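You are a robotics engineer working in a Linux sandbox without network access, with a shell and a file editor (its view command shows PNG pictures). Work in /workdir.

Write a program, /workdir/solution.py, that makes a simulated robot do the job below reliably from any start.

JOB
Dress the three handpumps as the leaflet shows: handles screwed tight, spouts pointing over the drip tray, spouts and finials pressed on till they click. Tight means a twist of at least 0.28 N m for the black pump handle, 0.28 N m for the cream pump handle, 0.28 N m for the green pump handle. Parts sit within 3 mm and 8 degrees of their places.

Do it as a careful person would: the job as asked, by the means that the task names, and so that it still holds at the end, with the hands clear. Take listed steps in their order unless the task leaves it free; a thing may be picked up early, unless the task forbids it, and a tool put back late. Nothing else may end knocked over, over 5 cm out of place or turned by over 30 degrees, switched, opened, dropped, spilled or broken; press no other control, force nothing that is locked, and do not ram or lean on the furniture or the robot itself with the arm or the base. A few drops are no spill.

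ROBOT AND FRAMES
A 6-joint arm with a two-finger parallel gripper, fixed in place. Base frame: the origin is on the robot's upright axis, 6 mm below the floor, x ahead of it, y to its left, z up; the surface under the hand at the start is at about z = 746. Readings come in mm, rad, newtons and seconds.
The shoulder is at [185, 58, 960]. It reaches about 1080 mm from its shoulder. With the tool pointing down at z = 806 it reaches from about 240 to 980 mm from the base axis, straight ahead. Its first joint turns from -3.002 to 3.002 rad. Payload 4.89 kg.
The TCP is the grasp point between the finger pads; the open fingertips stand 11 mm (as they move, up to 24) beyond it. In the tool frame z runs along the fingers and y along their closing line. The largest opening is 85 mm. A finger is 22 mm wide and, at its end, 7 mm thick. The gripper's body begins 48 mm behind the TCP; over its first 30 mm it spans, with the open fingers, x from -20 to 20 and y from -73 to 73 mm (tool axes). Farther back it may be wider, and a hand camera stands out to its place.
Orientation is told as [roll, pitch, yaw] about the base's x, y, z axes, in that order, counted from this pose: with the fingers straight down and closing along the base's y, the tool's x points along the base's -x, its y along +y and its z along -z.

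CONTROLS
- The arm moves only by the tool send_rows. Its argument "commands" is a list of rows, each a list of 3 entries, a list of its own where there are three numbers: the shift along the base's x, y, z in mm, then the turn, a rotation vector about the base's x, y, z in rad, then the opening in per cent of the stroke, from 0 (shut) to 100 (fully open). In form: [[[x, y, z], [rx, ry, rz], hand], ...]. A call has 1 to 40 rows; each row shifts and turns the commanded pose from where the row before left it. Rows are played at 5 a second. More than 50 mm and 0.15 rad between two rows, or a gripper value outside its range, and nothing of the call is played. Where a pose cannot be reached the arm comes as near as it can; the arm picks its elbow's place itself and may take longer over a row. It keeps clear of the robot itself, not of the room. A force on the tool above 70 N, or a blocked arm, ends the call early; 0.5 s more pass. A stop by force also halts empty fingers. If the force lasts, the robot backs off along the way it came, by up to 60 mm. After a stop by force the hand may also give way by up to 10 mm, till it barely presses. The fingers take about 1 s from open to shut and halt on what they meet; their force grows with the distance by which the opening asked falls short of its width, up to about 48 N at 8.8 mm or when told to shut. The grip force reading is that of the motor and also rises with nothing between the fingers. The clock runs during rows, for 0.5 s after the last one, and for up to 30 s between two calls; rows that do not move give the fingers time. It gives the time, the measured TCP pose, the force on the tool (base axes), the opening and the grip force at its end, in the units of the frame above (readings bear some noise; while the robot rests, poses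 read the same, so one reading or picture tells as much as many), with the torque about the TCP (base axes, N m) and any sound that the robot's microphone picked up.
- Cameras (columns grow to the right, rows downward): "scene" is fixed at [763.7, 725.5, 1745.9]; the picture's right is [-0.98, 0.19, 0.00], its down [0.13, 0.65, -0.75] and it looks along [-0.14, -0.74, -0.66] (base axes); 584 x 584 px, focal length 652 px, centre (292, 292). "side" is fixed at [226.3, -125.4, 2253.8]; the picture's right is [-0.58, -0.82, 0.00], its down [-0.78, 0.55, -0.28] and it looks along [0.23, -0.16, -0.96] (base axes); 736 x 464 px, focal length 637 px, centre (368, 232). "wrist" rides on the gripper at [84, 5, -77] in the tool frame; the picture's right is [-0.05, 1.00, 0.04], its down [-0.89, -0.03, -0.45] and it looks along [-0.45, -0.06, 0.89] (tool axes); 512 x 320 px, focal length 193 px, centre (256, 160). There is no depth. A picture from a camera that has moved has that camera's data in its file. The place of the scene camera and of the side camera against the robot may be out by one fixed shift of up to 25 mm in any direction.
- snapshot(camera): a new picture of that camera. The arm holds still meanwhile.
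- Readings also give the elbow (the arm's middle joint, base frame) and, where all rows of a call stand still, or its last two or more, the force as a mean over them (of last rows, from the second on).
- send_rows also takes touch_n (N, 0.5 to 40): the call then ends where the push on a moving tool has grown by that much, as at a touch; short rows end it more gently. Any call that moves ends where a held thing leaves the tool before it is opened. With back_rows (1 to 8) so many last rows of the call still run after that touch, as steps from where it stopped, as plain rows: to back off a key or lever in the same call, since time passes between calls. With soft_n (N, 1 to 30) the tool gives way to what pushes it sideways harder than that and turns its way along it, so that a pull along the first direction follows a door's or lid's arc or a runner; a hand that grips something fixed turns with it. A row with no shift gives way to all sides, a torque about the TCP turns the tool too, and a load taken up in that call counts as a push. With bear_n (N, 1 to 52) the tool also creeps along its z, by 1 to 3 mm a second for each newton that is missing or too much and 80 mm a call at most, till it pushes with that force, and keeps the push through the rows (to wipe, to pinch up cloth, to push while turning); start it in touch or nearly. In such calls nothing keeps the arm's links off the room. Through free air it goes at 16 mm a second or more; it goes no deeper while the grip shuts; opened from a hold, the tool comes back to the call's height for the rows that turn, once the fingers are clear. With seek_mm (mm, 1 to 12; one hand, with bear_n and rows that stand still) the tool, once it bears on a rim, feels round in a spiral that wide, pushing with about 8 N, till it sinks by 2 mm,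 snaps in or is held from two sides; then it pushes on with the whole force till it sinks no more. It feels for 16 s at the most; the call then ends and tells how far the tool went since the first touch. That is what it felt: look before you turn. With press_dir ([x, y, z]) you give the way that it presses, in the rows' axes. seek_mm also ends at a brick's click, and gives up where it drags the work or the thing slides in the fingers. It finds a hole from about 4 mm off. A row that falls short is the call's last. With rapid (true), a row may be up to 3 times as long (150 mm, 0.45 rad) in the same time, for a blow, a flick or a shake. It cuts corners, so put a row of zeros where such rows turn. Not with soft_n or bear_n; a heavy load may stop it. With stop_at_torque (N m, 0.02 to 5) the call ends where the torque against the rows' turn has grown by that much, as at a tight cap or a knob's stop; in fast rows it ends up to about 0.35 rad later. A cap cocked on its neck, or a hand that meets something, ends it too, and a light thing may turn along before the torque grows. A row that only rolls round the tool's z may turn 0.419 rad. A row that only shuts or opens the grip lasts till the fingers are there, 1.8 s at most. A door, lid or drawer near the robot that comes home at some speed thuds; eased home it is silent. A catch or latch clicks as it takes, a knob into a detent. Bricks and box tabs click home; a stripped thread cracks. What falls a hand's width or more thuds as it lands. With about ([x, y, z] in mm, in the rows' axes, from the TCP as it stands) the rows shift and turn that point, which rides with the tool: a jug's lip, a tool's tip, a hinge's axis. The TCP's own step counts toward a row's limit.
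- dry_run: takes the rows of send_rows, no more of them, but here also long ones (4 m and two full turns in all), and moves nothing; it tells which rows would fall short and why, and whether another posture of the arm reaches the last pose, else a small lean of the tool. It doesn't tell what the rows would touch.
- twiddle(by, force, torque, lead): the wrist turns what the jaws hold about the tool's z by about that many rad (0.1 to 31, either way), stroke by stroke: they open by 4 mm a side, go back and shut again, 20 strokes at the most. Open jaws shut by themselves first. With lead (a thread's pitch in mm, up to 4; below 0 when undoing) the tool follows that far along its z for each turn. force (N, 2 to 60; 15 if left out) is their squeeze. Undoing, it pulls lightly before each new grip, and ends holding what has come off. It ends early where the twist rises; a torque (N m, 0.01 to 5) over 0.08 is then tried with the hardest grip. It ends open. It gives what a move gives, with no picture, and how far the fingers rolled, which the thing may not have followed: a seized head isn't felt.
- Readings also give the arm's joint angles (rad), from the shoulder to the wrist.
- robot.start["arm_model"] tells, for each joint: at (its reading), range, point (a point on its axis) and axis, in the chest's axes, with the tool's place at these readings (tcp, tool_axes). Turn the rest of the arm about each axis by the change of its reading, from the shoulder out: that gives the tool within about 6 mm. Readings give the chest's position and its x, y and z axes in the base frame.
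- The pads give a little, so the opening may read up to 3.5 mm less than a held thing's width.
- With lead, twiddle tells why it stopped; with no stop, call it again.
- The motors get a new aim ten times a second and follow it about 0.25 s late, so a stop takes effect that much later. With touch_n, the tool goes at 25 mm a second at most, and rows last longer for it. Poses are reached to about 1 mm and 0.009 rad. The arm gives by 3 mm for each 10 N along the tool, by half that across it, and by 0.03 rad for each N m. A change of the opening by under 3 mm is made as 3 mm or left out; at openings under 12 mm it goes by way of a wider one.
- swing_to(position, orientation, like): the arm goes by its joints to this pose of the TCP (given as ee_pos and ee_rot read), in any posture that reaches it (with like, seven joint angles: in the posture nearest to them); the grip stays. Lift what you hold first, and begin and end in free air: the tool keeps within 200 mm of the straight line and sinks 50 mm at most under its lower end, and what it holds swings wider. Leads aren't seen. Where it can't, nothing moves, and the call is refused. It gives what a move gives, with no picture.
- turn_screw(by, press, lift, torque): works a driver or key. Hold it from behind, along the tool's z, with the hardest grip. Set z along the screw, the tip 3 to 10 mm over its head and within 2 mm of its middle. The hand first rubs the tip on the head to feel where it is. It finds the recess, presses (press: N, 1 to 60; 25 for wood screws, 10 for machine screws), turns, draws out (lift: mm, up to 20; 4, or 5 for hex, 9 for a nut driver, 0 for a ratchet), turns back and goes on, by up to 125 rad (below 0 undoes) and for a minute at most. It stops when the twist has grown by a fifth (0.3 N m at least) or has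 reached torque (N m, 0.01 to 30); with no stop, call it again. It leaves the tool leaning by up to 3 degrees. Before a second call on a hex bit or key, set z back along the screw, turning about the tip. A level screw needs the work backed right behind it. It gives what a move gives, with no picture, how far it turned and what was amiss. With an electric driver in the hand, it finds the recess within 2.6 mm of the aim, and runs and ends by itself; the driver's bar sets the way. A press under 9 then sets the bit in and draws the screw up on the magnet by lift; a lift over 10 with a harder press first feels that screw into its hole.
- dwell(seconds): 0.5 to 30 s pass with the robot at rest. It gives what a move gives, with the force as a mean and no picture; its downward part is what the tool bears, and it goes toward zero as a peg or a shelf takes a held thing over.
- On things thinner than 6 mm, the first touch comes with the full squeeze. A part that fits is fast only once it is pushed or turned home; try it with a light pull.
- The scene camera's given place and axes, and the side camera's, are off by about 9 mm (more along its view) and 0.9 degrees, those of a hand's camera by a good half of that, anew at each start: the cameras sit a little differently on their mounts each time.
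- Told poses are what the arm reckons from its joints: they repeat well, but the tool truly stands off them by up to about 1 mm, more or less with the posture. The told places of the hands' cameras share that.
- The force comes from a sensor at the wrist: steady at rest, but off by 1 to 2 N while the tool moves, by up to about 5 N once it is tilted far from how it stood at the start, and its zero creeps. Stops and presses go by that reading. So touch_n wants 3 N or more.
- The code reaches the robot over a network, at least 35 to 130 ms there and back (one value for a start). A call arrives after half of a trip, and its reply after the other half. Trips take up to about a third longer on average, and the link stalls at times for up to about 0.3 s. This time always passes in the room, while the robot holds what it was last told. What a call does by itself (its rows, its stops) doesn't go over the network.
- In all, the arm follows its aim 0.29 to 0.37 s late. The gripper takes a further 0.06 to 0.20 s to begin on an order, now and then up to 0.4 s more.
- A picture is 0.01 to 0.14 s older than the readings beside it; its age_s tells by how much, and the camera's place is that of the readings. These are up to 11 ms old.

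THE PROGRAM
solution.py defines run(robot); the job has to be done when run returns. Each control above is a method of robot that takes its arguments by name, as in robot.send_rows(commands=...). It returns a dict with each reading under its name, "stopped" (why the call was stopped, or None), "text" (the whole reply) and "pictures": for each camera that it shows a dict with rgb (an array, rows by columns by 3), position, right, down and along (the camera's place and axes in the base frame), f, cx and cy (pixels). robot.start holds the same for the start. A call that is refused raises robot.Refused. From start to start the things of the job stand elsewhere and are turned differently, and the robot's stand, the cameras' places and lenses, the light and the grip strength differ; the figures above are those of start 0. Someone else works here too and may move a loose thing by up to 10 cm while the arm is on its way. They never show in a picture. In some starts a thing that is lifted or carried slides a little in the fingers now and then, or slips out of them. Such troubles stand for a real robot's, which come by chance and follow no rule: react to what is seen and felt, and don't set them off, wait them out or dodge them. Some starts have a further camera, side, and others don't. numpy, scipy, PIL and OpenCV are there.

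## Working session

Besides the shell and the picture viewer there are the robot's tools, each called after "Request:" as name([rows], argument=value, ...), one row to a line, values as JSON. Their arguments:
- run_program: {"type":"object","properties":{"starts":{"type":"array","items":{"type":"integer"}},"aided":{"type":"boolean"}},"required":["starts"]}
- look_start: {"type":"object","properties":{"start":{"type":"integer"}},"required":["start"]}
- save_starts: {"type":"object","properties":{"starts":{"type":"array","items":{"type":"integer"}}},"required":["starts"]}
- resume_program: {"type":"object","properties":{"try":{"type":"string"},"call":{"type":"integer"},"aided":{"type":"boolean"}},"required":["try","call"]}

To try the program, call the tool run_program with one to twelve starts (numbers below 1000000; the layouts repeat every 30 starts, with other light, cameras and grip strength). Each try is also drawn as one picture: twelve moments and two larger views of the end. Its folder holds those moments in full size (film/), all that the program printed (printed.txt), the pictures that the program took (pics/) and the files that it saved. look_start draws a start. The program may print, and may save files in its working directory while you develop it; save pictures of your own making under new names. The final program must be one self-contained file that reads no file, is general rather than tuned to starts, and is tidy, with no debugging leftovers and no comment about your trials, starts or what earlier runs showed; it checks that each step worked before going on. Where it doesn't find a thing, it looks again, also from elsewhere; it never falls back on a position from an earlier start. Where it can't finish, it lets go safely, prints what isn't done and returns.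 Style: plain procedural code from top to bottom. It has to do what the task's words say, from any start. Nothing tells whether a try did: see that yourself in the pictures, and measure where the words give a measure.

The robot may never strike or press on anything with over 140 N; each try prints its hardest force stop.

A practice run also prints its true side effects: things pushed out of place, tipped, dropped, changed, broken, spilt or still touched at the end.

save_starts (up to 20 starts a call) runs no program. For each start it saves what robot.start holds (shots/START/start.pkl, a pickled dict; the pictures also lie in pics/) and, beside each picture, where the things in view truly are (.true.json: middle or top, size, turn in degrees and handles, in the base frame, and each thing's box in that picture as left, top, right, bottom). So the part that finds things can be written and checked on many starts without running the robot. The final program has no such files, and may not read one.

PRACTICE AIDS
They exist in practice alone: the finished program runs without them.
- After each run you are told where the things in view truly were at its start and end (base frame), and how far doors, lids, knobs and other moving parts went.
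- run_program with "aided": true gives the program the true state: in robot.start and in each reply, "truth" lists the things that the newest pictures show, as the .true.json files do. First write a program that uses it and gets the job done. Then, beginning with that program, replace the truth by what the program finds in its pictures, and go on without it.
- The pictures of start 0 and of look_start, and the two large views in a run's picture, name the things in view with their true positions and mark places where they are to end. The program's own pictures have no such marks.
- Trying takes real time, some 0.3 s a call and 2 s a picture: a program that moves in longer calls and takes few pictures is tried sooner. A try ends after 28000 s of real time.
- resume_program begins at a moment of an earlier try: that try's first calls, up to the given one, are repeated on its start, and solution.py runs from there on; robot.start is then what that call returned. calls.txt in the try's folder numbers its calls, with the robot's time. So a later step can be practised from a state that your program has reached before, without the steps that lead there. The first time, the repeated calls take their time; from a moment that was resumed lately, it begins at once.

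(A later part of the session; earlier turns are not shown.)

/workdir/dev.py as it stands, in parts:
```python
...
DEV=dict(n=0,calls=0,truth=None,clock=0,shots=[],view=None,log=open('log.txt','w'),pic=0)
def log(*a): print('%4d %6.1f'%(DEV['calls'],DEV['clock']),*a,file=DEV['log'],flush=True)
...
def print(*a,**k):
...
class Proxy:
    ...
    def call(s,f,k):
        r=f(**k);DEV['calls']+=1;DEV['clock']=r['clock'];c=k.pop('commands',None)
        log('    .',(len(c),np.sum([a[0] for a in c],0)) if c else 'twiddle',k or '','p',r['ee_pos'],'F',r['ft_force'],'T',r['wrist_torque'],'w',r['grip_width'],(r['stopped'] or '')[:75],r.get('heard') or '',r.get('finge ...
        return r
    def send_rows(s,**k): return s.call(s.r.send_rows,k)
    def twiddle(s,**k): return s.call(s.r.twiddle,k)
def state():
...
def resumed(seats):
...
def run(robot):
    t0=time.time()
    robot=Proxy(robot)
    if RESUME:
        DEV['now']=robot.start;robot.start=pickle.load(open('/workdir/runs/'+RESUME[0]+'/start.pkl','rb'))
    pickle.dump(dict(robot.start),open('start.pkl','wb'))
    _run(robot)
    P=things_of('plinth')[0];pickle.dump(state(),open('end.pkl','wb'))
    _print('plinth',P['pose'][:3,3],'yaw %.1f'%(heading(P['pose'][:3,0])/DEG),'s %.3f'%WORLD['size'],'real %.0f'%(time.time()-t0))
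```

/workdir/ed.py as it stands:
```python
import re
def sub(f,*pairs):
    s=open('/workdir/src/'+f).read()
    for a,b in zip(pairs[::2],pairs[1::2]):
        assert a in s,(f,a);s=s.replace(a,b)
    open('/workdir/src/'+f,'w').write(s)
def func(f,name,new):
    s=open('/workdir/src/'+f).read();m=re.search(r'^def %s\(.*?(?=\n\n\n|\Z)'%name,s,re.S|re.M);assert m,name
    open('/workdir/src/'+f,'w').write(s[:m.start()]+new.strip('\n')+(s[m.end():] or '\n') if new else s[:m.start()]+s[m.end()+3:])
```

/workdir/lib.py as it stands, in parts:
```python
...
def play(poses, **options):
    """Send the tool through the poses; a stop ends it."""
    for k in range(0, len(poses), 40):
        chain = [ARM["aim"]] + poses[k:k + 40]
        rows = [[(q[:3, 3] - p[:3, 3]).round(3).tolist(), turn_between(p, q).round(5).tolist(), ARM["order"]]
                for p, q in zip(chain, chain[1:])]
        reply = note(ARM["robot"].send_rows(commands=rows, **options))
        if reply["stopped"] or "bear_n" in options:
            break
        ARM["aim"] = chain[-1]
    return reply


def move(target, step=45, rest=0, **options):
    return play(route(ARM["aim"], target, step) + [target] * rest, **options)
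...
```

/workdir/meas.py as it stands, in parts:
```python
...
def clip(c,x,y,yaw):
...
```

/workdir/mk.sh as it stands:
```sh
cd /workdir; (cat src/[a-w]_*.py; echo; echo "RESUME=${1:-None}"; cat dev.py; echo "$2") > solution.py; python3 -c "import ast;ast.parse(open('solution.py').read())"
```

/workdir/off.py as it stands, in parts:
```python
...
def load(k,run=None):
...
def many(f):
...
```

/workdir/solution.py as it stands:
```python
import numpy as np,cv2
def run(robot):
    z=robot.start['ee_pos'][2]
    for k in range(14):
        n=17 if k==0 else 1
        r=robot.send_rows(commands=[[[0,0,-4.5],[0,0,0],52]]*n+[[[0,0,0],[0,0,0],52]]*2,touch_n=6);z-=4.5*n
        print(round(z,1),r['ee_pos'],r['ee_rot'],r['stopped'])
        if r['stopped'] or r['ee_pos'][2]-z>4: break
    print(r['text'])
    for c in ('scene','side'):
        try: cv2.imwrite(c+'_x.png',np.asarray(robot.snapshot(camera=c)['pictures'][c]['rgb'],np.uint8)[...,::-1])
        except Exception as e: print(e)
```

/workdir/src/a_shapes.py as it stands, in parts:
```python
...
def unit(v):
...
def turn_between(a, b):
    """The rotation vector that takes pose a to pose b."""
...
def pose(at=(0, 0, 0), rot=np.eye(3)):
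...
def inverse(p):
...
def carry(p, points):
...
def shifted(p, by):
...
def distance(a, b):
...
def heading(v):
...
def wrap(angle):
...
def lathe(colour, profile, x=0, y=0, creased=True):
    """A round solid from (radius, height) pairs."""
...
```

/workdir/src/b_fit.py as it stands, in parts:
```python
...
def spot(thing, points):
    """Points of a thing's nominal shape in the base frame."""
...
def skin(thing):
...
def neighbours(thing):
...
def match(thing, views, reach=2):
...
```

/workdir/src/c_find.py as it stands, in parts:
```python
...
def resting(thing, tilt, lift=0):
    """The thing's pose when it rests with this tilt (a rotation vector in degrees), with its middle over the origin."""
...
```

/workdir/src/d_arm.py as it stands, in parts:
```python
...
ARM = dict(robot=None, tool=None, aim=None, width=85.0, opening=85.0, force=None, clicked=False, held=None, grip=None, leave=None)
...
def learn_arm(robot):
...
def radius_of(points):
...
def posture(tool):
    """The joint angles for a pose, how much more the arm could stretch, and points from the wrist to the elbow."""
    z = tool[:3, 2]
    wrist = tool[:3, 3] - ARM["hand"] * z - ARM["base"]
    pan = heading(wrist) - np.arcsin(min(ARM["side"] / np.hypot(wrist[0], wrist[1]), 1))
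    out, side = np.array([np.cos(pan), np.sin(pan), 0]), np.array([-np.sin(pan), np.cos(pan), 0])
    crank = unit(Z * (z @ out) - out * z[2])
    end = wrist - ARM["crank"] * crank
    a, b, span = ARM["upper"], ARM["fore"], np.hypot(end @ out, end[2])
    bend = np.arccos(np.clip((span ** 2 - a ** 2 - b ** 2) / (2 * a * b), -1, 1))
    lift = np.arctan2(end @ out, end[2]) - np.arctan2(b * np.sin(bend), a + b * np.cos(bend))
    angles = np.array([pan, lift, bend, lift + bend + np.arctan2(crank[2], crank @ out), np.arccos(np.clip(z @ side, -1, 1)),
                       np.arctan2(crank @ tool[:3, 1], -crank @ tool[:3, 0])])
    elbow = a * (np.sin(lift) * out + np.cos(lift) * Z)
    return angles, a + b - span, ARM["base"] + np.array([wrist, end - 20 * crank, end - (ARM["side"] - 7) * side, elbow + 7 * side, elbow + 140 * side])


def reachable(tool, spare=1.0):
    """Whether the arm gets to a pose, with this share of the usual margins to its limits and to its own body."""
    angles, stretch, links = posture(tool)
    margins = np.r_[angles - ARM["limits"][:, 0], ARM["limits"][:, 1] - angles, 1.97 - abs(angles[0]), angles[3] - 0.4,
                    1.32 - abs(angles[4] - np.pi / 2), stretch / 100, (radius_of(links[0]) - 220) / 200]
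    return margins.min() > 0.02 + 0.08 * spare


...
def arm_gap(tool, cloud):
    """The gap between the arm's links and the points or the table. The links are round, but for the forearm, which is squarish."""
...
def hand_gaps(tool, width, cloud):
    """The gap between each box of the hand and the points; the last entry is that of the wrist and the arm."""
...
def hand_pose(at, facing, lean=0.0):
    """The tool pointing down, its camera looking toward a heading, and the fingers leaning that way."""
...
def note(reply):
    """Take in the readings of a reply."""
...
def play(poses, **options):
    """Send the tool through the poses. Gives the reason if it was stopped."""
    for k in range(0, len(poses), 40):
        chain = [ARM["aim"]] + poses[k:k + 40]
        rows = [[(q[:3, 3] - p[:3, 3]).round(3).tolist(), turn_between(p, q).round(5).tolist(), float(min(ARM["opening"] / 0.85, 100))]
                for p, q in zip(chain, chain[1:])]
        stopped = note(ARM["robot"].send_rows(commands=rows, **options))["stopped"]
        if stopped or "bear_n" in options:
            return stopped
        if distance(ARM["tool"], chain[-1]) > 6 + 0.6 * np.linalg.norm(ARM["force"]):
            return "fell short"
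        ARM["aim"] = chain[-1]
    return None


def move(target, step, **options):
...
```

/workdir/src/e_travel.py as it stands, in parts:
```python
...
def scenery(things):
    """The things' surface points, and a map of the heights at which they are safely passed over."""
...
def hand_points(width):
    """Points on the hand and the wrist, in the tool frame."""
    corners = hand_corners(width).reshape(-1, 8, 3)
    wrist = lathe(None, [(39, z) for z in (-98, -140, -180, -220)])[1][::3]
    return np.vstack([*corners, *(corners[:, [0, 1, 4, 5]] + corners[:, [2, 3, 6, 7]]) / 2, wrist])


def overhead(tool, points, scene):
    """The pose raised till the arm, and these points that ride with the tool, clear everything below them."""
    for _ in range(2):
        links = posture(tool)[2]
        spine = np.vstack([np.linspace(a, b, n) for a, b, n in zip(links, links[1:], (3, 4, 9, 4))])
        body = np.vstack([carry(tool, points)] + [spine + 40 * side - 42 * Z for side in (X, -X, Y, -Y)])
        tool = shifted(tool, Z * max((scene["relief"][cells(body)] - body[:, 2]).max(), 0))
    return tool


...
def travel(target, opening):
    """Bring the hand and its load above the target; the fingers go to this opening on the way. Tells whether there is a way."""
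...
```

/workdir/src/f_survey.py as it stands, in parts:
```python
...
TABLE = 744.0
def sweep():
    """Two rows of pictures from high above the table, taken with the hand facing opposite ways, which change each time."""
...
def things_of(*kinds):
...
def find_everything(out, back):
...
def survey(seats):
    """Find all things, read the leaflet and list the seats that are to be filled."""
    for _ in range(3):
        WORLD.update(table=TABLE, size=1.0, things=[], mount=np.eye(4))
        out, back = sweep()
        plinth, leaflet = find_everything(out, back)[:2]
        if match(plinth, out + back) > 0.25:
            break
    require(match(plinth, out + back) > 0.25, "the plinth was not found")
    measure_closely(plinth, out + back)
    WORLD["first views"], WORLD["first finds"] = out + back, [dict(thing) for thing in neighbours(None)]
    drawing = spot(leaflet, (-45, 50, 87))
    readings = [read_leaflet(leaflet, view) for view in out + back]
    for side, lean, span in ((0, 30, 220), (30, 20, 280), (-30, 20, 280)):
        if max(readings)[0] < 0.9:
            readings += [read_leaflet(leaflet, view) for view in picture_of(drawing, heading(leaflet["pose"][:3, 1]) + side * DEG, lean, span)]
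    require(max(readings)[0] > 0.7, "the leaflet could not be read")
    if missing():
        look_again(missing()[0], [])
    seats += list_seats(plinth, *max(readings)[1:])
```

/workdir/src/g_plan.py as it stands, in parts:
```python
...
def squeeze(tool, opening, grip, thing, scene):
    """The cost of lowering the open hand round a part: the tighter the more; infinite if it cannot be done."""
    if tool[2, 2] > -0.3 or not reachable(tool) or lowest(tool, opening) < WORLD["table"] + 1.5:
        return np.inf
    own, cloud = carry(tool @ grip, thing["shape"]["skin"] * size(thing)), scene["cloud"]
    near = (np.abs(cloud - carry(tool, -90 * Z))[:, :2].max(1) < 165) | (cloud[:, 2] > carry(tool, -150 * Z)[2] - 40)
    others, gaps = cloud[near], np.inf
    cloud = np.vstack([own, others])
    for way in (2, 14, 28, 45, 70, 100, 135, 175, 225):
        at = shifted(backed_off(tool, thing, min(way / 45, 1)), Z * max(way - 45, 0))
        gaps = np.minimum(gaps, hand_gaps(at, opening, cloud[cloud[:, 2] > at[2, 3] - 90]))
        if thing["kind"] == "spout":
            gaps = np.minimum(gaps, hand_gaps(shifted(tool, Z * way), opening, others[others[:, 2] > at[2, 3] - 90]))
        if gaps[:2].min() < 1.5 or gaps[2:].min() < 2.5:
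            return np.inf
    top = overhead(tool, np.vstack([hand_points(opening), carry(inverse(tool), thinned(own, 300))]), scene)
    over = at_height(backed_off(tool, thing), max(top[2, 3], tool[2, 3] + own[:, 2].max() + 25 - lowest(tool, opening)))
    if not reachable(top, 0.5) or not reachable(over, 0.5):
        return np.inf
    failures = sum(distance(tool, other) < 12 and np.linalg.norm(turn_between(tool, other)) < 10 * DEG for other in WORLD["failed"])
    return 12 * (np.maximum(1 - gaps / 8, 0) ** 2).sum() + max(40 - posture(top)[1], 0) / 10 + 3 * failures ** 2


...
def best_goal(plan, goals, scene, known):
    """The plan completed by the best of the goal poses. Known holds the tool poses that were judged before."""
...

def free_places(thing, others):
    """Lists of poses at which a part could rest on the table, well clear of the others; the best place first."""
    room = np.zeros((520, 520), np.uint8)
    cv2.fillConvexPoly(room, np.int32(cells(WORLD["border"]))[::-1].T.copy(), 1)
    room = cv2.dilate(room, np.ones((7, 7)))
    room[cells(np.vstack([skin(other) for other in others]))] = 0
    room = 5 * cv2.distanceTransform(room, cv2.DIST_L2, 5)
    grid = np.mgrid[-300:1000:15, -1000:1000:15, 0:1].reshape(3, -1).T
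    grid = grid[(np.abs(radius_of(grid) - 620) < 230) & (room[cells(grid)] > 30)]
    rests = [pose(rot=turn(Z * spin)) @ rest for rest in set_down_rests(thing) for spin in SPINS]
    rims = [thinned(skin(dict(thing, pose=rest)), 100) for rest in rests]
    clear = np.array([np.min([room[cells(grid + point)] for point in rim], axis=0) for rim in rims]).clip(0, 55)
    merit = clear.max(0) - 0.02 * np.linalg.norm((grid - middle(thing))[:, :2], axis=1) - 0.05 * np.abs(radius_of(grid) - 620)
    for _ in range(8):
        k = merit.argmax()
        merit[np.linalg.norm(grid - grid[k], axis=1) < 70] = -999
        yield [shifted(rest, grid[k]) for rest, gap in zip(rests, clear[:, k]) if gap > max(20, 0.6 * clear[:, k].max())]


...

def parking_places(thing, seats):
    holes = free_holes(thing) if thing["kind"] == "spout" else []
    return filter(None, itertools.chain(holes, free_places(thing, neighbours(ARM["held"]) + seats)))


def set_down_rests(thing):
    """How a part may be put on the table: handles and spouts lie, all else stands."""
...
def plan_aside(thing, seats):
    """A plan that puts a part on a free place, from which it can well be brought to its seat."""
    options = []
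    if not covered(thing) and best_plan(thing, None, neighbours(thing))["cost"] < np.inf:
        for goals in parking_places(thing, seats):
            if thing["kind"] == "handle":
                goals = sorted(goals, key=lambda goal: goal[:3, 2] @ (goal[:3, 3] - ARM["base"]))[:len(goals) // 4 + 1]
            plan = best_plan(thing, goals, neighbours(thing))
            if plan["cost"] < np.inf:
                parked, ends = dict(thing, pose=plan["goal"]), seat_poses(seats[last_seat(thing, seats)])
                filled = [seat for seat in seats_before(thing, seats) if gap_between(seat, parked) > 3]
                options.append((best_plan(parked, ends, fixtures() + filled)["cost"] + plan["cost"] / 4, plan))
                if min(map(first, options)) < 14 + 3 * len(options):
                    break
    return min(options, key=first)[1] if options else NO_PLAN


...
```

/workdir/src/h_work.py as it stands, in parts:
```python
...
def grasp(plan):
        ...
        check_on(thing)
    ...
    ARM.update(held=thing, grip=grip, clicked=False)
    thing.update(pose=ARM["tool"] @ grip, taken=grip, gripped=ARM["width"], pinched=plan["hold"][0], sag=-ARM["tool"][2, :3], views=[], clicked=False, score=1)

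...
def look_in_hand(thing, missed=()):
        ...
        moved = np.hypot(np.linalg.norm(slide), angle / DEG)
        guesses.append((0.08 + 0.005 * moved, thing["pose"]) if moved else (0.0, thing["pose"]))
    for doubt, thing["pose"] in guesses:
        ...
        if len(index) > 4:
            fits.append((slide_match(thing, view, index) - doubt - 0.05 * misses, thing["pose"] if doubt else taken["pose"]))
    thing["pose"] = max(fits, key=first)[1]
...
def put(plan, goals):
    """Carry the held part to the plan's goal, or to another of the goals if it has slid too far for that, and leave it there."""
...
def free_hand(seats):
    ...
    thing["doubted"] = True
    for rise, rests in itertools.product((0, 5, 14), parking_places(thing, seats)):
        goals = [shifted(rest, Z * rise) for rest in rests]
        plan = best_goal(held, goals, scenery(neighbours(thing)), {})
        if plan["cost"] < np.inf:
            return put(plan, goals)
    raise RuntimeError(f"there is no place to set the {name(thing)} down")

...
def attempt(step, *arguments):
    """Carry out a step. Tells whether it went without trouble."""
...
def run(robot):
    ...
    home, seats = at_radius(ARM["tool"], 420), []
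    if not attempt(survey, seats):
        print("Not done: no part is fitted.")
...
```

Request:
resume_program(try="024_start41", call=616, aided=true)

```text
start 41: the program ran to its end; ended at 1611 s after 12 calls; force stops 1, the hardest at 70 N; side effects: pull clip0 is still touched; picture: runs/025_start41/film.png
truly, at the start (base frame, mm): drip tray middle [474.0, -402.0, 742.0], turned -129.0 degrees; drip grid middle [338.0, -693.0, 746.0], turned 148.0 degrees; pillar collar middle [448.0, -312.0, 739.0], turned -59.0 degrees; red pump clip middle [194.0, -499.0, 770.0], turned 81.0 degrees; handle ferrule middle [822.0, -387.0, 745.0], turned 128.0 degrees; pillar collar middle [616.0, -162.0, 739.0], turned -38.0 degrees; blue pump clip middle [607.0, -697.0, 770.0], turned -101.0 degrees; handle ferrule middle [969.0, -158.0, 745.0], turned 14.0 degrees; pillar collar middle [718.0, -586.0, 739.0], turned -7.0 degrees; yellow pump clip middle [358.0, -372.0, 770.0], turned 172.0 degrees; handle ferrule middle [688.0, -253.0, 745.0], turned 4.0 degrees; black pump handle middle [723.0, -209.0, 748.0], turned -146.0 degrees; brass finial middle [872.0, -450.0, 746.0], turned -71.0 degrees; swan neck spout middle [139.0, -685.0, 836.0], turned -134.0 degrees; cream pump handle middle [912.0, -123.0, 758.0], turned -70.0 degrees; brass finial middle [913.0, -466.0, 746.0], turned 138.0 degrees
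truly, at the end (base frame, mm): drip tray middle [626.0, -568.0, 748.0], turned 44.0 degrees; drip grid middle [625.0, -569.0, 757.0], turned -136.0 degrees; pillar collar middle [622.0, -395.0, 771.0], turned -76.0 degrees; red pump clip middle [613.0, -385.0, 849.0], turned -137.0 degrees; handle ferrule middle [622.0, -395.0, 842.0], turned -83.0 degrees; pillar collar middle [537.0, -476.0, 771.0], turned -175.0 degrees; blue pump clip middle [529.0, -466.0, 849.0], turned -136.0 degrees; handle ferrule middle [538.0, -475.0, 842.0], turned 162.0 degrees; pillar collar middle [453.0, -556.0, 771.0], turned -65.0 degrees; yellow pump clip middle [444.0, -546.0, 849.0], turned -137.0 degrees; handle ferrule middle [453.0, -555.0, 842.0], turned -54.0 degrees; black pump handle middle [622.0, -395.0, 944.0], turned -91.0 degrees; brass finial middle [872.0, -450.0, 746.0], turned -71.0 degrees; swan neck spout middle [683.0, -461.0, 853.0], turned -138.0 degrees; cream pump handle middle [537.0, -475.0, 944.0], turned 138.0 degrees; brass finial middle [913.0, -466.0, 746.0], turned 138.0 degrees
818.0 [771.9, -396.3, 817.7] [-0.003, -0.58, -0.78] None
813.5 [771.8, -396.5, 813.4] [-0.003, -0.578, -0.78] None
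809.0 [771.7, -396.3, 808.8] [-0.003, -0.578, -0.78] None
804.5 [771.6, -396.3, 804.6] [-0.003, -0.579, -0.78] None
800.0 [771.5, -396.3, 800.1] [-0.003, -0.579, -0.78] None
795.5 [771.6, -396.4, 795.6] [-0.003, -0.578, -0.78] None
791.0 [771.5, -396.3, 791.2] [-0.003, -0.578, -0.78] None
786.5 [771.5, -396.3, 786.6] [-0.003, -0.579, -0.78] None
782.0 [771.6, -396.4, 783.3] [-0.003, -0.581, -0.782] None
777.5 [772.4, -396.4, 783.4] [0.0, -0.583, -0.782] None
clock: 1610.6
ee_pos: [772.4, -396.4, 783.4]
ee_rot: [0.0, -0.583, -0.782]
ft_force: [0.0, 0.2, 0.5]
mean force: [0.12, 0.16, 0.53]
wrist_torque: [-0.02, 0.06, 0.03]
grip_width: 44.4
grasp_force: 0.1
joint angles: [-0.651, 0.901, 0.0, 1.52, 2.998, 1.644, 0.11]
elbow: [329.0, -196.2, 1223.9]
joints allow a turn about the tool's z of: [2.793, -3.142]
the forearm leant on something, up to 32 N
chest position: [-0.9, 0.5, 960.0]
chest axes: [[1.0, 0.0, 0.0009], [0.0, 1.0, -0.0007], [-0.0009, 0.0007, 1.0]]
hardest press of base, trunk or arm so far: 32 N
stops so far: 1, the hardest at 70 N
```

```bash
cd /workdir
python3 - <<'E'
from ed import *
func('d_arm.py','arm_gap','''def arm_gap(tool, cloud):
    """The gap between the arm's links and the points or the table."""
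    links = posture(tool)[2]
    high, gap = cloud[cloud[:, 2] > links[:, 2].min() - 110], links[:, 2].min() - WORLD["table"] - 80
    for a, b, thick in zip(links, links[1:], (58, 58, 78, 85)):
        t = np.clip((high - a) @ (b - a) / ((b - a) @ (b - a)), 0, 1)
        gap = min(gap, np.linalg.norm(high - a - np.outer(t, b - a), axis=1).min(initial=999) - thick)
    return gap
''')
E
cat > e8.py <<'E'
def run(robot):
    robot=Proxy(robot);DEV['now']=robot.start;robot.start=pickle.load(open('/workdir/runs/'+RESUME[0]+'/start.pkl','rb'));learn_arm(robot);resumed([]);ARM['leave']=None
    H=[t for t in things_of('handle') if t['colour']=='black'][0];c=skin(H);top=spot(H,(0,0,164.5));fat=spot(H,(0,0,125));cl=scenery(neighbours(H))['cloud'];txt={}
    f=robot.r.send_rows
    def sr(**k): r=f(**k);txt['t']=r['text'];return r
    robot.send_rows=sr
    def place(g,at,face):
        tool=hand_pose(at,face)
        for _ in range(8): tool=shifted(tool,at-g(tool,posture(tool)[2]))
        return tool
    d=unit(np.array([1,.5,0.]))
    tests=[('end',lambda t,L:L[1],top+75*Z,-Z),('mid',lambda t,L:.45*L[1]+.55*L[0],top+75*Z,-Z),('end0',lambda t,L:.8*L[1]+.2*L[0],top+75*Z,-Z),('endb',lambda t,L:1.3*L[1]-.3*L[0],top+65*Z,-Z),
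           ('w3',lambda t,L:carry(t,-125*Z),fat+85*d,-d),('w3b',lambda t,L:carry(t,-160*Z),fat+85*d,-d)]
    d=unit(np.array([-.4,1,0.]))
    tests+=[('w2',lambda t,L:carry(t,-195*Z),fat+85*d,-d)]
    for nm,g,at,way in tests:
        tool=place(g,at,heading(-way if way[2]==0 else X)+np.pi)
        print(nm,'others gap',hand_gaps(tool,40,cl).min(),hand_gaps(shifted(tool,30*way),40,cl).min(),'own',hand_gaps(tool,40,c).min())
        if hand_gaps(tool,40,np.vstack([cl,c])).min()<0 or not travel(tool,40): continue
        move(tool,5,touch_n=6)
        for k in range(24):
            s=play([shifted(ARM['aim'],2*way)],touch_n=4)
            if s or 'leant' in txt['t'] or np.linalg.norm(ARM['force'])>4: break
        L=posture(ARM['tool'])[2];loc=carry(inverse(ARM['tool']),c);out=[]
        for a,b in zip(L,L[1:]):
            t=np.clip((c-a)@(b-a)/((b-a)@(b-a)),0,1);out.append(np.linalg.norm(c-a-np.outer(t,b-a),axis=1).min())
        i=np.hypot(*loc[:,:2].T).argmin()
        print('  ',k,(s or '')[:50],[l for l in txt['t'].splitlines() if 'leant' in l],np.array(out),'axis',np.hypot(*loc[i,:2]).round(1),loc[i],'others',hand_gaps(ARM['tool'],40,cl).min().round(1))
        move(tool,5)
E
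sh mk.sh "('024_start41',616,20)" "$(cat e8.py)"
```

```text
(no output)
```

Request:
resume_program(try="024_start41", call=616, aided=true)

```text
start 41: the program ran to its end; ended at 1634 s after 22 calls; force stops 0; side effects: the hand isn't clear of pull handle0; picture: runs/026_start41/film.png
truly, at the start (base frame, mm): drip tray middle [474.0, -402.0, 742.0], turned -129.0 degrees; drip grid middle [338.0, -693.0, 746.0], turned 148.0 degrees; pillar collar middle [448.0, -312.0, 739.0], turned -59.0 degrees; red pump clip middle [194.0, -499.0, 770.0], turned 81.0 degrees; handle ferrule middle [822.0, -387.0, 745.0], turned 128.0 degrees; pillar collar middle [616.0, -162.0, 739.0], turned -38.0 degrees; blue pump clip middle [607.0, -697.0, 770.0], turned -101.0 degrees; handle ferrule middle [969.0, -158.0, 745.0], turned 14.0 degrees; pillar collar middle [718.0, -586.0, 739.0], turned -7.0 degrees; yellow pump clip middle [358.0, -372.0, 770.0], turned 172.0 degrees; handle ferrule middle [688.0, -253.0, 745.0], turned 4.0 degrees; black pump handle middle [723.0, -209.0, 748.0], turned -146.0 degrees; brass finial middle [872.0, -450.0, 746.0], turned -71.0 degrees; swan neck spout middle [139.0, -685.0, 836.0], turned -134.0 degrees; cream pump handle middle [912.0, -123.0, 758.0], turned -70.0 degrees; brass finial middle [913.0, -466.0, 746.0], turned 138.0 degrees
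truly, at the end (base frame, mm): drip tray middle [626.0, -568.0, 748.0], turned 44.0 degrees; drip grid middle [625.0, -569.0, 757.0], turned -136.0 degrees; pillar collar middle [622.0, -395.0, 771.0], turned -76.0 degrees; red pump clip middle [613.0, -385.0, 849.0], turned -137.0 degrees; handle ferrule middle [622.0, -395.0, 842.0], turned -83.0 degrees; pillar collar middle [537.0, -476.0, 771.0], turned -175.0 degrees; blue pump clip middle [529.0, -466.0, 849.0], turned -136.0 degrees; pillar collar middle [453.0, -556.0, 771.0], turned -65.0 degrees; yellow pump clip middle [444.0, -546.0, 849.0], turned -137.0 degrees; handle ferrule middle [453.0, -555.0, 842.0], turned -54.0 degrees; black pump handle middle [622.0, -395.0, 944.0], turned -91.0 degrees; brass finial middle [872.0, -450.0, 746.0], turned -71.0 degrees; swan neck spout middle [683.0, -461.0, 853.0], turned -138.0 degrees; cream pump handle middle [537.0, -475.0, 944.0], turned 138.0 degrees; brass finial middle [913.0, -466.0, 746.0], turned 138.0 degrees; swan neck spout middle [599.0, -541.0, 853.0], turned -137.0 degrees
end others gap -15.049605369567871 -29.44594083789798 own 17.0035307000213
mid others gap -11.772858619689941 -16.364553337614346 own -2.7897586822509766
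end0 others gap -15.739728927612305 -32.56455409491279 own 17.009078439124607
endb others gap -3.9723501205444336 -27.62094105755928 own 14.278441985521098
w3 others gap 31.917215609256772 14.6326322555542 own 10.7699613571167
   6  [] [ 98.3 107.2 116.7 488.7] axis 51.9 [ -51.9   -0.3 -123.3] others 29.9
w3b others gap 11.194172065521784 8.591335695004346 own 9.102044145499178
   7  [] [ 73.3  87.5  98.9 472.1] axis 49.7 [ -49.7   -0.5 -157.8] others 9.8
w2 others gap -8.38671875 -13.917973518371582 own 16.107310923820307
```

```bash
cd /workdir && python3 - <<'E'
s=open('e8.py').read()
s=s.replace("=='black'","=='green'").replace("L[1]+.55*L[0],top+75*Z","L[1]+.55*L[0],top+75*Z").replace(".45*L[1]+.55*L[0]",".68*L[1]+.32*L[0]")
s=s.replace("d=unit(np.array([1,.5,0.]))","d=unit(np.array([-.5,-1,0.]))").replace("[-.4,1,0.]","[-.6,-1,0.]").replace("-125*Z","-105*Z").replace("-160*Z","-140*Z")
s=s.replace("+np.pi)","+np.pi/2)").replace("fat+85*d,-d),","fat+90*d,-d),").replace("('endb'","('axis',lambda t,L:.5*L[2]+.5*L[1],top+85*Z,-Z),('endb'")
open('e8.py','w').write(s)
E
sh mk.sh "('024_start41',616,20)" "$(cat e8.py)"
```

```text
(no output)
```

Request:
resume_program(try="024_start41", call=616, aided=true)

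```text
start 41: the program ran to its end; ended at 1659 s after 33 calls; force stops 0; side effects: the hand isn't clear of pull handle2; picture: runs/027_start41/film.png
truly, at the start (base frame, mm): drip tray middle [474.0, -402.0, 742.0], turned -129.0 degrees; drip grid middle [338.0, -693.0, 746.0], turned 148.0 degrees; pillar collar middle [448.0, -312.0, 739.0], turned -59.0 degrees; red pump clip middle [194.0, -499.0, 770.0], turned 81.0 degrees; handle ferrule middle [822.0, -387.0, 745.0], turned 128.0 degrees; pillar collar middle [616.0, -162.0, 739.0], turned -38.0 degrees; blue pump clip middle [607.0, -697.0, 770.0], turned -101.0 degrees; handle ferrule middle [969.0, -158.0, 745.0], turned 14.0 degrees; pillar collar middle [718.0, -586.0, 739.0], turned -7.0 degrees; yellow pump clip middle [358.0, -372.0, 770.0], turned 172.0 degrees; handle ferrule middle [688.0, -253.0, 745.0], turned 4.0 degrees; black pump handle middle [723.0, -209.0, 748.0], turned -146.0 degrees; brass finial middle [872.0, -450.0, 746.0], turned -71.0 degrees; swan neck spout middle [139.0, -685.0, 836.0], turned -134.0 degrees; cream pump handle middle [912.0, -123.0, 758.0], turned -70.0 degrees; brass finial middle [913.0, -466.0, 746.0], turned 138.0 degrees
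truly, at the end (base frame, mm): drip tray middle [626.0, -568.0, 748.0], turned 44.0 degrees; drip grid middle [625.0, -569.0, 757.0], turned -136.0 degrees; pillar collar middle [622.0, -395.0, 771.0], turned -76.0 degrees; red pump clip middle [613.0, -385.0, 849.0], turned -137.0 degrees; handle ferrule middle [622.0, -395.0, 842.0], turned -83.0 degrees; pillar collar middle [537.0, -476.0, 771.0], turned -175.0 degrees; blue pump clip middle [529.0, -466.0, 849.0], turned -136.0 degrees; handle ferrule middle [538.0, -475.0, 842.0], turned 162.0 degrees; pillar collar middle [453.0, -556.0, 771.0], turned -65.0 degrees; yellow pump clip middle [444.0, -546.0, 849.0], turned -137.0 degrees; handle ferrule middle [453.0, -555.0, 842.0], turned -54.0 degrees; black pump handle middle [622.0, -395.0, 944.0], turned -91.0 degrees; brass finial middle [872.0, -450.0, 746.0], turned -71.0 degrees; swan neck spout middle [683.0, -461.0, 853.0], turned -138.0 degrees; cream pump handle middle [537.0, -475.0, 944.0], turned 138.0 degrees; brass finial middle [913.0, -466.0, 746.0], turned 138.0 degrees
end others gap -1.2543983459472656 -11.32723617553711 own 17.004539071760576
mid others gap -8.210914611816406 -9.32952880859375 own 4.678349494934082
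end0 others gap -6.427465438842773 -12.174468994140625 own 17.004539071760576
axis others gap -6.281275749206543 -13.299514770507812 own 25.906539140937596
endb others gap 5.855829238891602 -2.383251190185547 own 14.240391378965896
   16  ['the forearm leant on something, up to 9 N'] [ 45.5  45.5 129.7 348.4] axis 136.1 [-125.2   53.5 -166.6] others -2.3
w3 others gap 35.0 18.633872985839844 own 2.6602137088775635
   3 stopped in row 1: the force on the tool changed by [] [112.6 126.7 210.4 474.4] axis 64.5 [   1.7   64.5 -101.2] others 35.0
w3b others gap 23.979019165039062 -1.3097858428955078 own 0.8549474477767944
   0 stopped in row 1: the force on the tool changed by [] [129.2 141.4 221.2 482. ] axis 65.7 [  2.   65.6 -83. ] others 35.0
w2 others gap 6.698908805847168 -6.439976692199707 own -3.2590377181682513
```

```bash
cd /workdir && python3 - <<'E'
from ed import *
sub('d_arm.py',
'''    return angles, a + b - span, ARM["base"] + np.array([wrist, end - 20 * crank, end - (ARM["side"] - 7) * side, elbow + 7 * side, elbow + 140 * side])''',
'''    links = [wrist + 92 * z, wrist, end - 15 * crank, end - (ARM["side"] - 7) * side, elbow + 7 * side, elbow + 140 * side]
    return angles, a + b - span, ARM["base"] + links''',
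'points from the wrist to the elbow','points from the flange to the elbow',
'radius_of(links[0])','radius_of(links[1])',
'''    high, gap = cloud[cloud[:, 2] > links[:, 2].min() - 110], links[:, 2].min() - WORLD["table"] - 80
    for a, b, thick in zip(links, links[1:], (58, 58, 78, 85)):
        t = np.clip((high - a) @ (b - a) / ((b - a) @ (b - a)), 0, 1)
        gap = min(gap, np.linalg.norm(high - a - np.outer(t, b - a), axis=1).min(initial=999) - thick)
    return gap''','''    for a, b, thick in zip(links, links[1:], (52, 58, 58, 78, 85)):
        high = cloud[cloud[:, 2] > min(a[2], b[2]) - thick - 10]
        t = np.clip((high - a) @ (b - a) / ((b - a) @ (b - a)), 0, 1)
        gaps.append(np.linalg.norm(high - a - np.outer(t, b - a), axis=1).min(initial=min(a[2], b[2]) - WORLD["table"]) - thick)
    return min(gaps)''',
'''or the table."""
    links = posture(tool)[2]''','''or the table."""
    links, gaps = posture(tool)[2], []''',
'''        stopped = note(ARM["robot"].send_rows(commands=rows, **options))["stopped"]
        if stopped or "bear_n" in options:
            return stopped
        if distance(ARM["tool"], chain[-1]) > 6 + 0.6 * np.linalg.norm(ARM["force"]):
            return "fell short"
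        ARM["aim"] = chain[-1]''','''        reply = note(ARM["robot"].send_rows(commands=rows, **options))
        if reply["stopped"] or "bear_n" in options:
            return reply["stopped"]
        if "leant on" not in reply["text"] and distance(ARM["tool"], chain[-1]) > 6 + 0.6 * np.linalg.norm(ARM["force"]):
            return "fell short"
        ARM["aim"] = chain[-1]
        if "leant on" in reply["text"] and chain[-1][2, 3] < chain[0][2, 3] - 1:
            return "the arm touched something"''')
sub('e_travel.py','(3, 4, 9, 4)','(3, 3, 4, 9, 4)','[spine + 40 * side - 42 * Z','[spine + 45 * side - 60 * Z',
'''    wrist = lathe(None, [(39, z) for z in (-98, -140, -180, -220)])[1][::3]
''','''    wrist = lathe(None, [(39, -98)])[1][::3]
''')
sub('g_plan.py','''(cloud[:, 2] > carry(tool, -150 * Z)[2] - 40)''','''(cloud[:, 2] > posture(tool)[2][1:, 2].min() - 90)''',
'''    failures = sum(distance(tool, other) < 12 and np.linalg.norm(turn_between(tool, other)) < 10 * DEG for other in WORLD["failed"])
''','''    failures = sum(((tool * other)[:3, 1:3].sum(0) > 0.985) @ [0.7, 0.3] for other in WORLD["failed"] if distance(tool, other) < 12)
''',
'''def free_places(thing, others):''','''def free_places(thing, rests, others):''',
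'for rest in set_down_rests(thing) for spin','for rest in rests for spin',
'''def parking_places(thing, seats):''','''def parking_places(thing, rests, seats):''',
'free_places(thing, neighbours','free_places(thing, rests, neighbours',
'in parking_places(thing, seats)','in parking_places(thing, set_down_rests(thing), seats)')
sub('h_work.py','0.08 + 0.005 * moved','0.13 + 0.008 * moved','0.05 * misses','0.07 * misses',
'''    thing.update(pose=ARM["tool"] @ grip, taken=grip, gripped=ARM["width"], pinched=plan["hold"][0], sag=-ARM["tool"][2, :3], views=[], clicked=False, score=1)''',
'''    thing.update(pose=ARM["tool"] @ grip, lay=thing["pose"], taken=grip, gripped=ARM["width"], pinched=plan["hold"][0],
                 sag=-ARM["tool"][2, :3], views=[], clicked=False, score=1)''',
'''    for rise, rests in itertools.product((0, 5, 14), parking_places(thing, seats)):
        goals = [shifted(rest, Z * rise) for rest in rests]
        plan = best_goal(held, goals, scenery(neighbours(thing)), {})
        if plan["cost"] < np.inf:
            return put(plan, goals)
''','''    as_it_lay = resting(thing, turn_between(pose(), thing["lay"]) / DEG)
    for rise, rests in itertools.product((0, 5, 14), (set_down_rests(thing), [as_it_lay])):
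        for places in parking_places(thing, rests, seats):
            goals = [shifted(place, Z * rise) for place in places]
            plan = best_goal(held, goals, scenery(neighbours(thing)), {})
            if plan["cost"] < np.inf:
                return put(plan, goals)
''',
'''    if not attempt(survey, seats):''','''    if not any(attempt(survey, seats) for _ in range(3)):''')
sub('f_survey.py','''    for _ in range(3):
        WORLD.update(table=TABLE, size=1.0, things=[], mount=np.eye(4))
        out, back = sweep()
        plinth, leaflet = find_everything(out, back)[:2]
        if match(plinth, out + back) > 0.25:
            break
''','''    WORLD.update(table=TABLE, size=1.0, things=[], mount=np.eye(4))
    out, back = sweep()
    plinth, leaflet = find_everything(out, back)[:2]
''')
s=open('dev.py').read()
s=s.replace("""'SHORT' if 'short' in r['text'] else '')""","""'SHORT' if 'short' in r['text'] else '')
        for l in r['text'].splitlines():
            if 'leant' in l: log('PRINT LEANT',l)
            if 'hardest press' in l: DEV['press']=l[-6:]""").replace("""'real %.0f'%(time.time()-t0))""","""'real %.0f'%(time.time()-t0),DEV.get('press',''))""")
open('dev.py','w').write(s)
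E
cat t4.py t2.py
```

```text
from off import *
def lean(t): return '%d%s'%(round(np.arccos(min(1,-t[2,2]))/DEG),'-' if t[2,0]>.05 else '')
def why(tool):
    angles, stretch, links = posture(tool)
    m = np.r_[angles - ARM["limits"][:, 0], ARM["limits"][:, 1] - angles, 1.97 - abs(angles[0]), angles[3] - 0.4,1.32 - abs(angles[4] - np.pi / 2), stretch / 100, (radius_of(links[0]) - 220) / 200]
    return m.argmin(),round(m.min(),2)
def fly(a,b,w,held):
    pts=np.vstack([hand_points(w)]+([carry(inverse(a),thinned(skin(held),300))] if held else []));sc=scenery(neighbours(held))
    f=flight(a,b,pts,sc)
    if not f: pickle.dump((a,b,pts,sc,WORLD['table']),open('v/nofly_%d_%d.pkl'%(K,time.time()%1000),'wb'))
    return '' if f else ' NOFLIGHT'
def simulate(k,verbose=False):
    global K;K=k
    V,T=restore(k);feet=np.vstack([skin(t)[:,:2] for t in neighbours(None) if t['kind']!='handle']);WORLD['border']=feet[ConvexHull(feet).vertices];P=WORLD['things'][0];seats=list_seats(P,CLIPS,HANDLES);t0=time.time();out=[];cur=hand_pose([500,-300,1100],0)
    for seat in seats:
        for n in range(7):
            p=next_move(seat,seats);p=p if p['cost']<np.inf else None
            if not p: out.append('FAIL '+name(seat));store(f'{k}fail');break
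            t=p['thing'];f=fly(cur,p['tool'],p['opening'],None);cur=p['goal']@inverse(p['grip']);f+=fly(p['tool'],cur,p['width'],t)
            if verbose or f or 'seat' not in p or p['cost']>BASE.get(t['kind'],0)+10: out.append('%s%s c%.0f %s/%s z%d%s'%('' if 'seat' in p else 'ASIDE(%s) '%seat['kind'],name(t),p['cost'],lean(p['tool']),lean(cur),p['hold'][0][2],f))
            t['pose']=p['goal']
            if 'seat' in p: t['mounted']=True;seat['part']=t;break
        else: out.append('LOOP')
        if not p: break
    print(k,'%.0fs'%(time.time()-t0),' | '.join(out),flush=True)
BASE=dict(handle=9,spout=6,collar=4)
if __name__=='__main__':
    for k in sys.argv[1:]: simulate(int(k.strip('v')),'v' in k)
from off import *
for k in map(int,sys.argv[1:]):
    V,T=load(k);t0=time.time();find_everything(V[:7],V[7:12]);P,L=WORLD['things'][:2]
    close=[[v] for v in V[12:17]]+[[]]*5
    import off;off.picture_of=lambda *a:close.pop(0)
    measure_closely(P,V[:12]);err=[]
    for t in T:
        c=[np.linalg.norm(middle(q)[:2]-t['centre'][:2]) for q in WORLD['things'] if q['pose'] is not None and q['kind']==t['name'].split()[-1] and (q['colour'] or '') in t['name']]
        if min(c,default=999)>3: err.append((t['name'],round(min(c,default=999))))
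    dz=np.mean([t['centre'][2]-dict(collar=8,ferrule=14,tray=11)[t['name'].split()[-1]]*WORLD['size'] for t in T if t['name'].split()[-1] in('collar','ferrule','tray')])-WORLD['table']
    print(k,len(V),'%.0fs dz %.1f'%(time.time()-t0,dz),[(name(t),round(float(t.get('score',0)),2)) for t in WORLD['things'] if t['pose'] is None or t.get('score',1)<.45],err,flush=True);store(k)
```

```bash
cd /workdir && export OMP_NUM_THREADS=1 OPENBLAS_NUM_THREADS=1 && python3 - <<'E'
from ed import *
sub('d_arm.py','''        if "leant on" not in reply["text"] and distance''','''        leant = "leant on" in reply["text"] and chain[-1][2, 3] < chain[0][2, 3] - 1
        if not leant and distance''','''        if "leant on" in reply["text"] and chain[-1][2, 3] < chain[0][2, 3] - 1:''','''        if leant:''')
E
A="30 41 45 52 0 2 4 6 8 10 12 14 16 18 20 22 25"; B="40 42 49 53 1 3 5 7 9 11 13 15 17 19 21 24 26 27"
((for k in $A; do python3 t2.py $k; python3 t4.py $k; done) > v/A.txt 2>&1 & (for k in $B; do python3 t2.py $k; python3 t4.py $k; done) > v/B.txt 2>&1; wait); echo done
```

```text
Still running in the background as job /tmp/bash_jobs.1000/22b2933ab4c0 (pid 3600).
```

```bash
cd /workdir; cat v/A.txt v/B.txt | cut -c1-330; cat /tmp/bash_jobs.1000/22b2933ab4c0/rc
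```

```text
30 17 37s dz 0.1 [('spout', 0.45), ('spout', 0.42), ('red clip', 0.43)] []
30 124s ASIDE(tray) finial c0 0/0 z8 | ferrule c13 12/12 z21
Traceback (most recent call last):
  File "/workdir/t2.py", line 3, in <module>
    V,T=load(k);t0=time.time();find_everything(V[:7],V[7:12]);P,L=WORLD['things'][:2]
        ~~~~^^^
  File "/workdir/off.py", line 10, in load
    g=f.replace('survey','start');st=pickle.load(open(g if glob.glob(g) else f'/workdir/shots/{k}/start.pkl','rb'));ARM['held']=None;learn_arm(types.SimpleNamespace(start=st))
                                                 ~~~~^^^^^^^^^^^^^^^^^^^^^^^^^^^^^^^^^^^^^^^^^^^^^^^^^^^^^^^^^^^^^
FileNotFoundError: [Errno 2] No such file or directory: '/workdir/shots/41/start.pkl'
Traceback (most recent call last):
  File "/workdir/t4.py", line 28, in <module>
    for k in sys.argv[1:]: simulate(int(k.strip('v')),'v' in k)
                           ~~~~~~~~^^^^^^^^^^^^^^^^^^^^^^^^^^^^
  File "/workdir/t4.py", line 14, in simulate
    V,T=restore(k);feet=np.vstack([skin(t)[:,:2] for t in neighbours(None) if t['kind']!='handle']);WORLD['border']=feet[ConvexHull(feet).vertices];P=WORLD['things'][0];seats=list_seats(P,CLIPS,HANDLES);t0=time.time();out=[];cur=hand_pose([500,-300,1100],0)
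        ~~~~~~~^^^
  File "/workdir/off.py", line 34, in restore
    V,T=load(k);w,th=pickle.load(open(f'/workdir/v/world{k}{tag}.pkl','rb'));WORLD.update(w)
        ~~~~^^^
  File "/workdir/off.py", line 10, in load
    g=f.replace('survey','start');st=pickle.load(open(g if glob.glob(g) else f'/workdir/shots/{k}/start.pkl','rb'));ARM['held']=None;learn_arm(types.SimpleNamespace(start=st))
                                                 ~~~~^^^^^^^^^^^^^^^^^^^^^^^^^^^^^^^^^^^^^^^^^^^^^^^^^^^^^^^^^^^^^
FileNotFoundError: [Errno 2] No such file or directory: '/workdir/shots/41/start.pkl'
45 17 36s dz -1.7 [] []
45 109s ASIDE(tray) black handle c1 12-/2 z110 | ASIDE(handle) green handle c9 15/15 z90
52 29 35s dz 6.6 [] []
52 134s ASIDE(tray) ferrule c1 12/12 z14 | ASIDE(tray) finial c9 39/39 z8 | ASIDE(tray) cream handle c7 33-/32- z110
0 18 35s dz -1.0 [] []
0 115s ASIDE(tray) finial c0 0/0 z8
2 12 37s dz 4.1 [('black handle', 0.44)] []
2 120s ASIDE(tray) green handle c2 12/12 z110 | ASIDE(handle) black handle c10 33/30 z110
4 12 36s dz 7.0 [('spout rack', 0.44), ('spout', 0.44), ('finial', 0.39)] []
4 122s ASIDE(handle) cream handle c2 0/1 z126
6 12 34s dz 4.9 [] []
6 110s ASIDE(tray) green handle c0 0/3 z110
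8 12 33s dz -0.6 [] []
8 112s ASIDE(tray) finial c0 0/0 z8 | ASIDE(handle) green handle c2 12/12 z110
10 12 35s dz -6.1 [] []
10 150s ferrule c35 51/51 z21 | cream handle c23 28-/62 z90 | finial c15 58-/58- z8
12 18 36s dz -1.0 [] []
40 17 37s dz -0.6 [] []
40 146s ferrule c34 51/51 z21 | finial c15 58-/58- z8
42 20 35s dz -0.4 [('spout', 0.36), ('spout', 0.45), ('red clip', 0.39), ('blue clip', 0.37), ('yellow clip', 0.45), ('green handle', 0.44)] [('black pump handle', 3)]
42 197s ASIDE(tray) ferrule c0 0/0 z14 | ASIDE(tray) green handle c31 0/1 z168 | finial c15 45/45 z8
49 20 35s dz 0.3 [('red clip', 0.44), ('blue clip', 0.44), ('yellow clip', 0.42), ('black handle', 0.4), ('cream handle', 0.39)] []
49 144s ASIDE(tray) ferrule c6 0/0 z14 | ASIDE(tray) black handle c5 0/7 z126 | ASIDE(collar) collar c1 12-/12- z5
53 17 37s dz -0.6 [('red clip', 0.44), ('cream handle', 0.36)] []
53 108s ASIDE(tray) finial c0 0/0 z8 | ASIDE(clip) blue clip c11 24/24 z9
1 17 37s dz 0.4 [('spout rack', 0.4), ('peg board', 0.42), ('black handle', 0.41)] []
1 96s ASIDE(tray) black handle c0 0/12 z110
3 12 35s dz -1.9 [('spout rack', 0.42), ('peg board', 0.43)] [('swan neck spout', 4)]
3 109s ASIDE(tray) green handle c0 0/2 z110 | ASIDE(clip) blue clip c15 33-/33- z9
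5 12 38s dz 1.4 [] []
5 148s ASIDE(tray) finial c0 0/0 z8 | ASIDE(tray) cream handle c11 0/5 z65
7 12 33s dz -0.4 [] []
7 121s ASIDE(tray) finial c0 0/0 z8 | ASIDE(handle) cream handle c13 19/19 z90 | green handle c19 24-/64 z65
9 18 32s dz 0.2 [] []cat: /tmp/bash_jobs.1000/22b2933ab4c0/rc: No such file or directory
```

```bash
cd /workdir && export OMP_NUM_THREADS=1 OPENBLAS_NUM_THREADS=1 && rm -f runs/02[567]_start41/survey.pkl; cat > gr.py <<'E'
"""true tray and grid offsets in my plinth frame"""
from off import *
for d in sorted(sum((glob.glob('runs/'+a+'/shots.pkl') for a in sys.argv[1:]),[])):
    S=many(d);s=S[-1];st=s['state'];P=st['things'][0]['pose'];k=st['world']['size'];T={}
    for s in S[-8:]:
        for q in s['truth'] or []: T[q['name'],round(carry(inverse(P),q['centre'])[0]/100)]=q
    loc=lambda q:carry(inverse(P),q['centre'])
    fe=[loc(q)[:2]-[110*k*key[1],0] for key,q in T.items() if ('ferrule' in key[0] or 'pump handle' in key[0]) and abs(loc(q)[1])<5]
    g=[s for s in S if s['state']['tag']=='inhand' and s['state']['things'][s['state']['thing']]['kind']=='grid']
    if fe and ('drip grid',0) in T and g:
        f=np.mean(fe,0);a,b=T['drip tray',0],T['drip grid',0];yw=lambda q:wrap(2*(q['yaw']*DEG-heading(P[:3,0])))/2/DEG
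        print(d[5:16],'s %.2f'%k,'studs',f.round(1),'tray',(loc(a)[:2]-[0,120.8*k]).round(1),'grid',(loc(b)[:2]-[0,120.8*k]).round(1),'grid-tray',(loc(b)-loc(a)).round(1),'yaw %.1f %.1f'%(yw(a),yw(b)),'knob x %.0f'%carry(inverse(P),g[-1]['tool'][:3,3])[0],'cam y %.0f'%(g[-1]['tool'][:3,0]@P[:3,1]),a['size'],b['size'])
E
python3 gr.py '020*' '024*'
```

```text
020_start25 s 0.98 studs [-0.1  1.2] tray [-1.1  2.3] grid [-0.4  1.6] grid-tray [ 0.7 -0.7  8. ] yaw 0.2 0.2 knob x 54 cam y -1 [294.0, 57.0, 22.0] [282.0, 47.0, 29.0]
020_start9/ s 0.99 studs [-0. -0.] tray [-1.1 -0.2] grid [-0.3  0.5] grid-tray [0.8 0.6 8. ] yaw -0.4 -0.4 knob x 53 cam y -1 [297.0, 57.0, 22.0] [285.0, 48.0, 30.0]
024_start30 s 0.95 studs [0.6 1. ] tray [-0.4  1.7] grid [0.9 0.2] grid-tray [ 1.3 -1.5  8. ] yaw 0.0 0.0 knob x 53 cam y -1 [286.0, 55.0, 21.0] [274.0, 46.0, 29.0]
024_start40 s 0.95 studs [0.2 0.4] tray [-0.7  0.2] grid [-1.4 -0.5] grid-tray [-0.8 -0.7  7. ] yaw 0.3 0.3 knob x 52 cam y -1 [285.0, 55.0, 21.0] [274.0, 46.0, 29.0]
024_start41 s 1.06 studs [-0.6  0.2] tray [-1.1  0.2] grid [0.4 0.2] grid-tray [1.4 0.  9. ] yaw 0.6 0.6 knob x 59 cam y -1 [318.0, 62.0, 23.0] [305.0, 51.0, 32.0]
024_start42 s 1.02 studs [ 0.  -0.1] tray [0.3 0.3] grid [2.5 0.8] grid-tray [2.2 0.5 9. ] yaw -0.1 -0.1 knob x 56 cam y -1 [306.0, 59.0, 22.0] [294.0, 49.0, 31.0]
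024_start45 s 1.05 studs [0.2 1.1] tray [-0.7  0.3] grid [0.2 2.4] grid-tray [0.9 2.1 9. ] yaw -0.1 -0.1 knob x -58 cam y -1 [314.0, 61.0, 23.0] [301.0, 50.0, 31.0]
024_start52 s 1.06 studs [-0.   0.1] tray [0.5 1.2] grid [-0.2  0.5] grid-tray [-0.7 -0.7  9. ] yaw 0.2 0.2 knob x 58 cam y -1 [317.0, 61.0, 23.0] [305.0, 51.0, 32.0]
024_start53 s 0.94 studs [-0.4 -0.3] tray [ 0.2 -0. ] grid [2.1 2. ] grid-tray [1.9 2.1 7. ] yaw 0.1 0.1 knob x -51 cam y 1 [281.0, 54.0, 21.0] [270.0, 45.0, 28.0]
```

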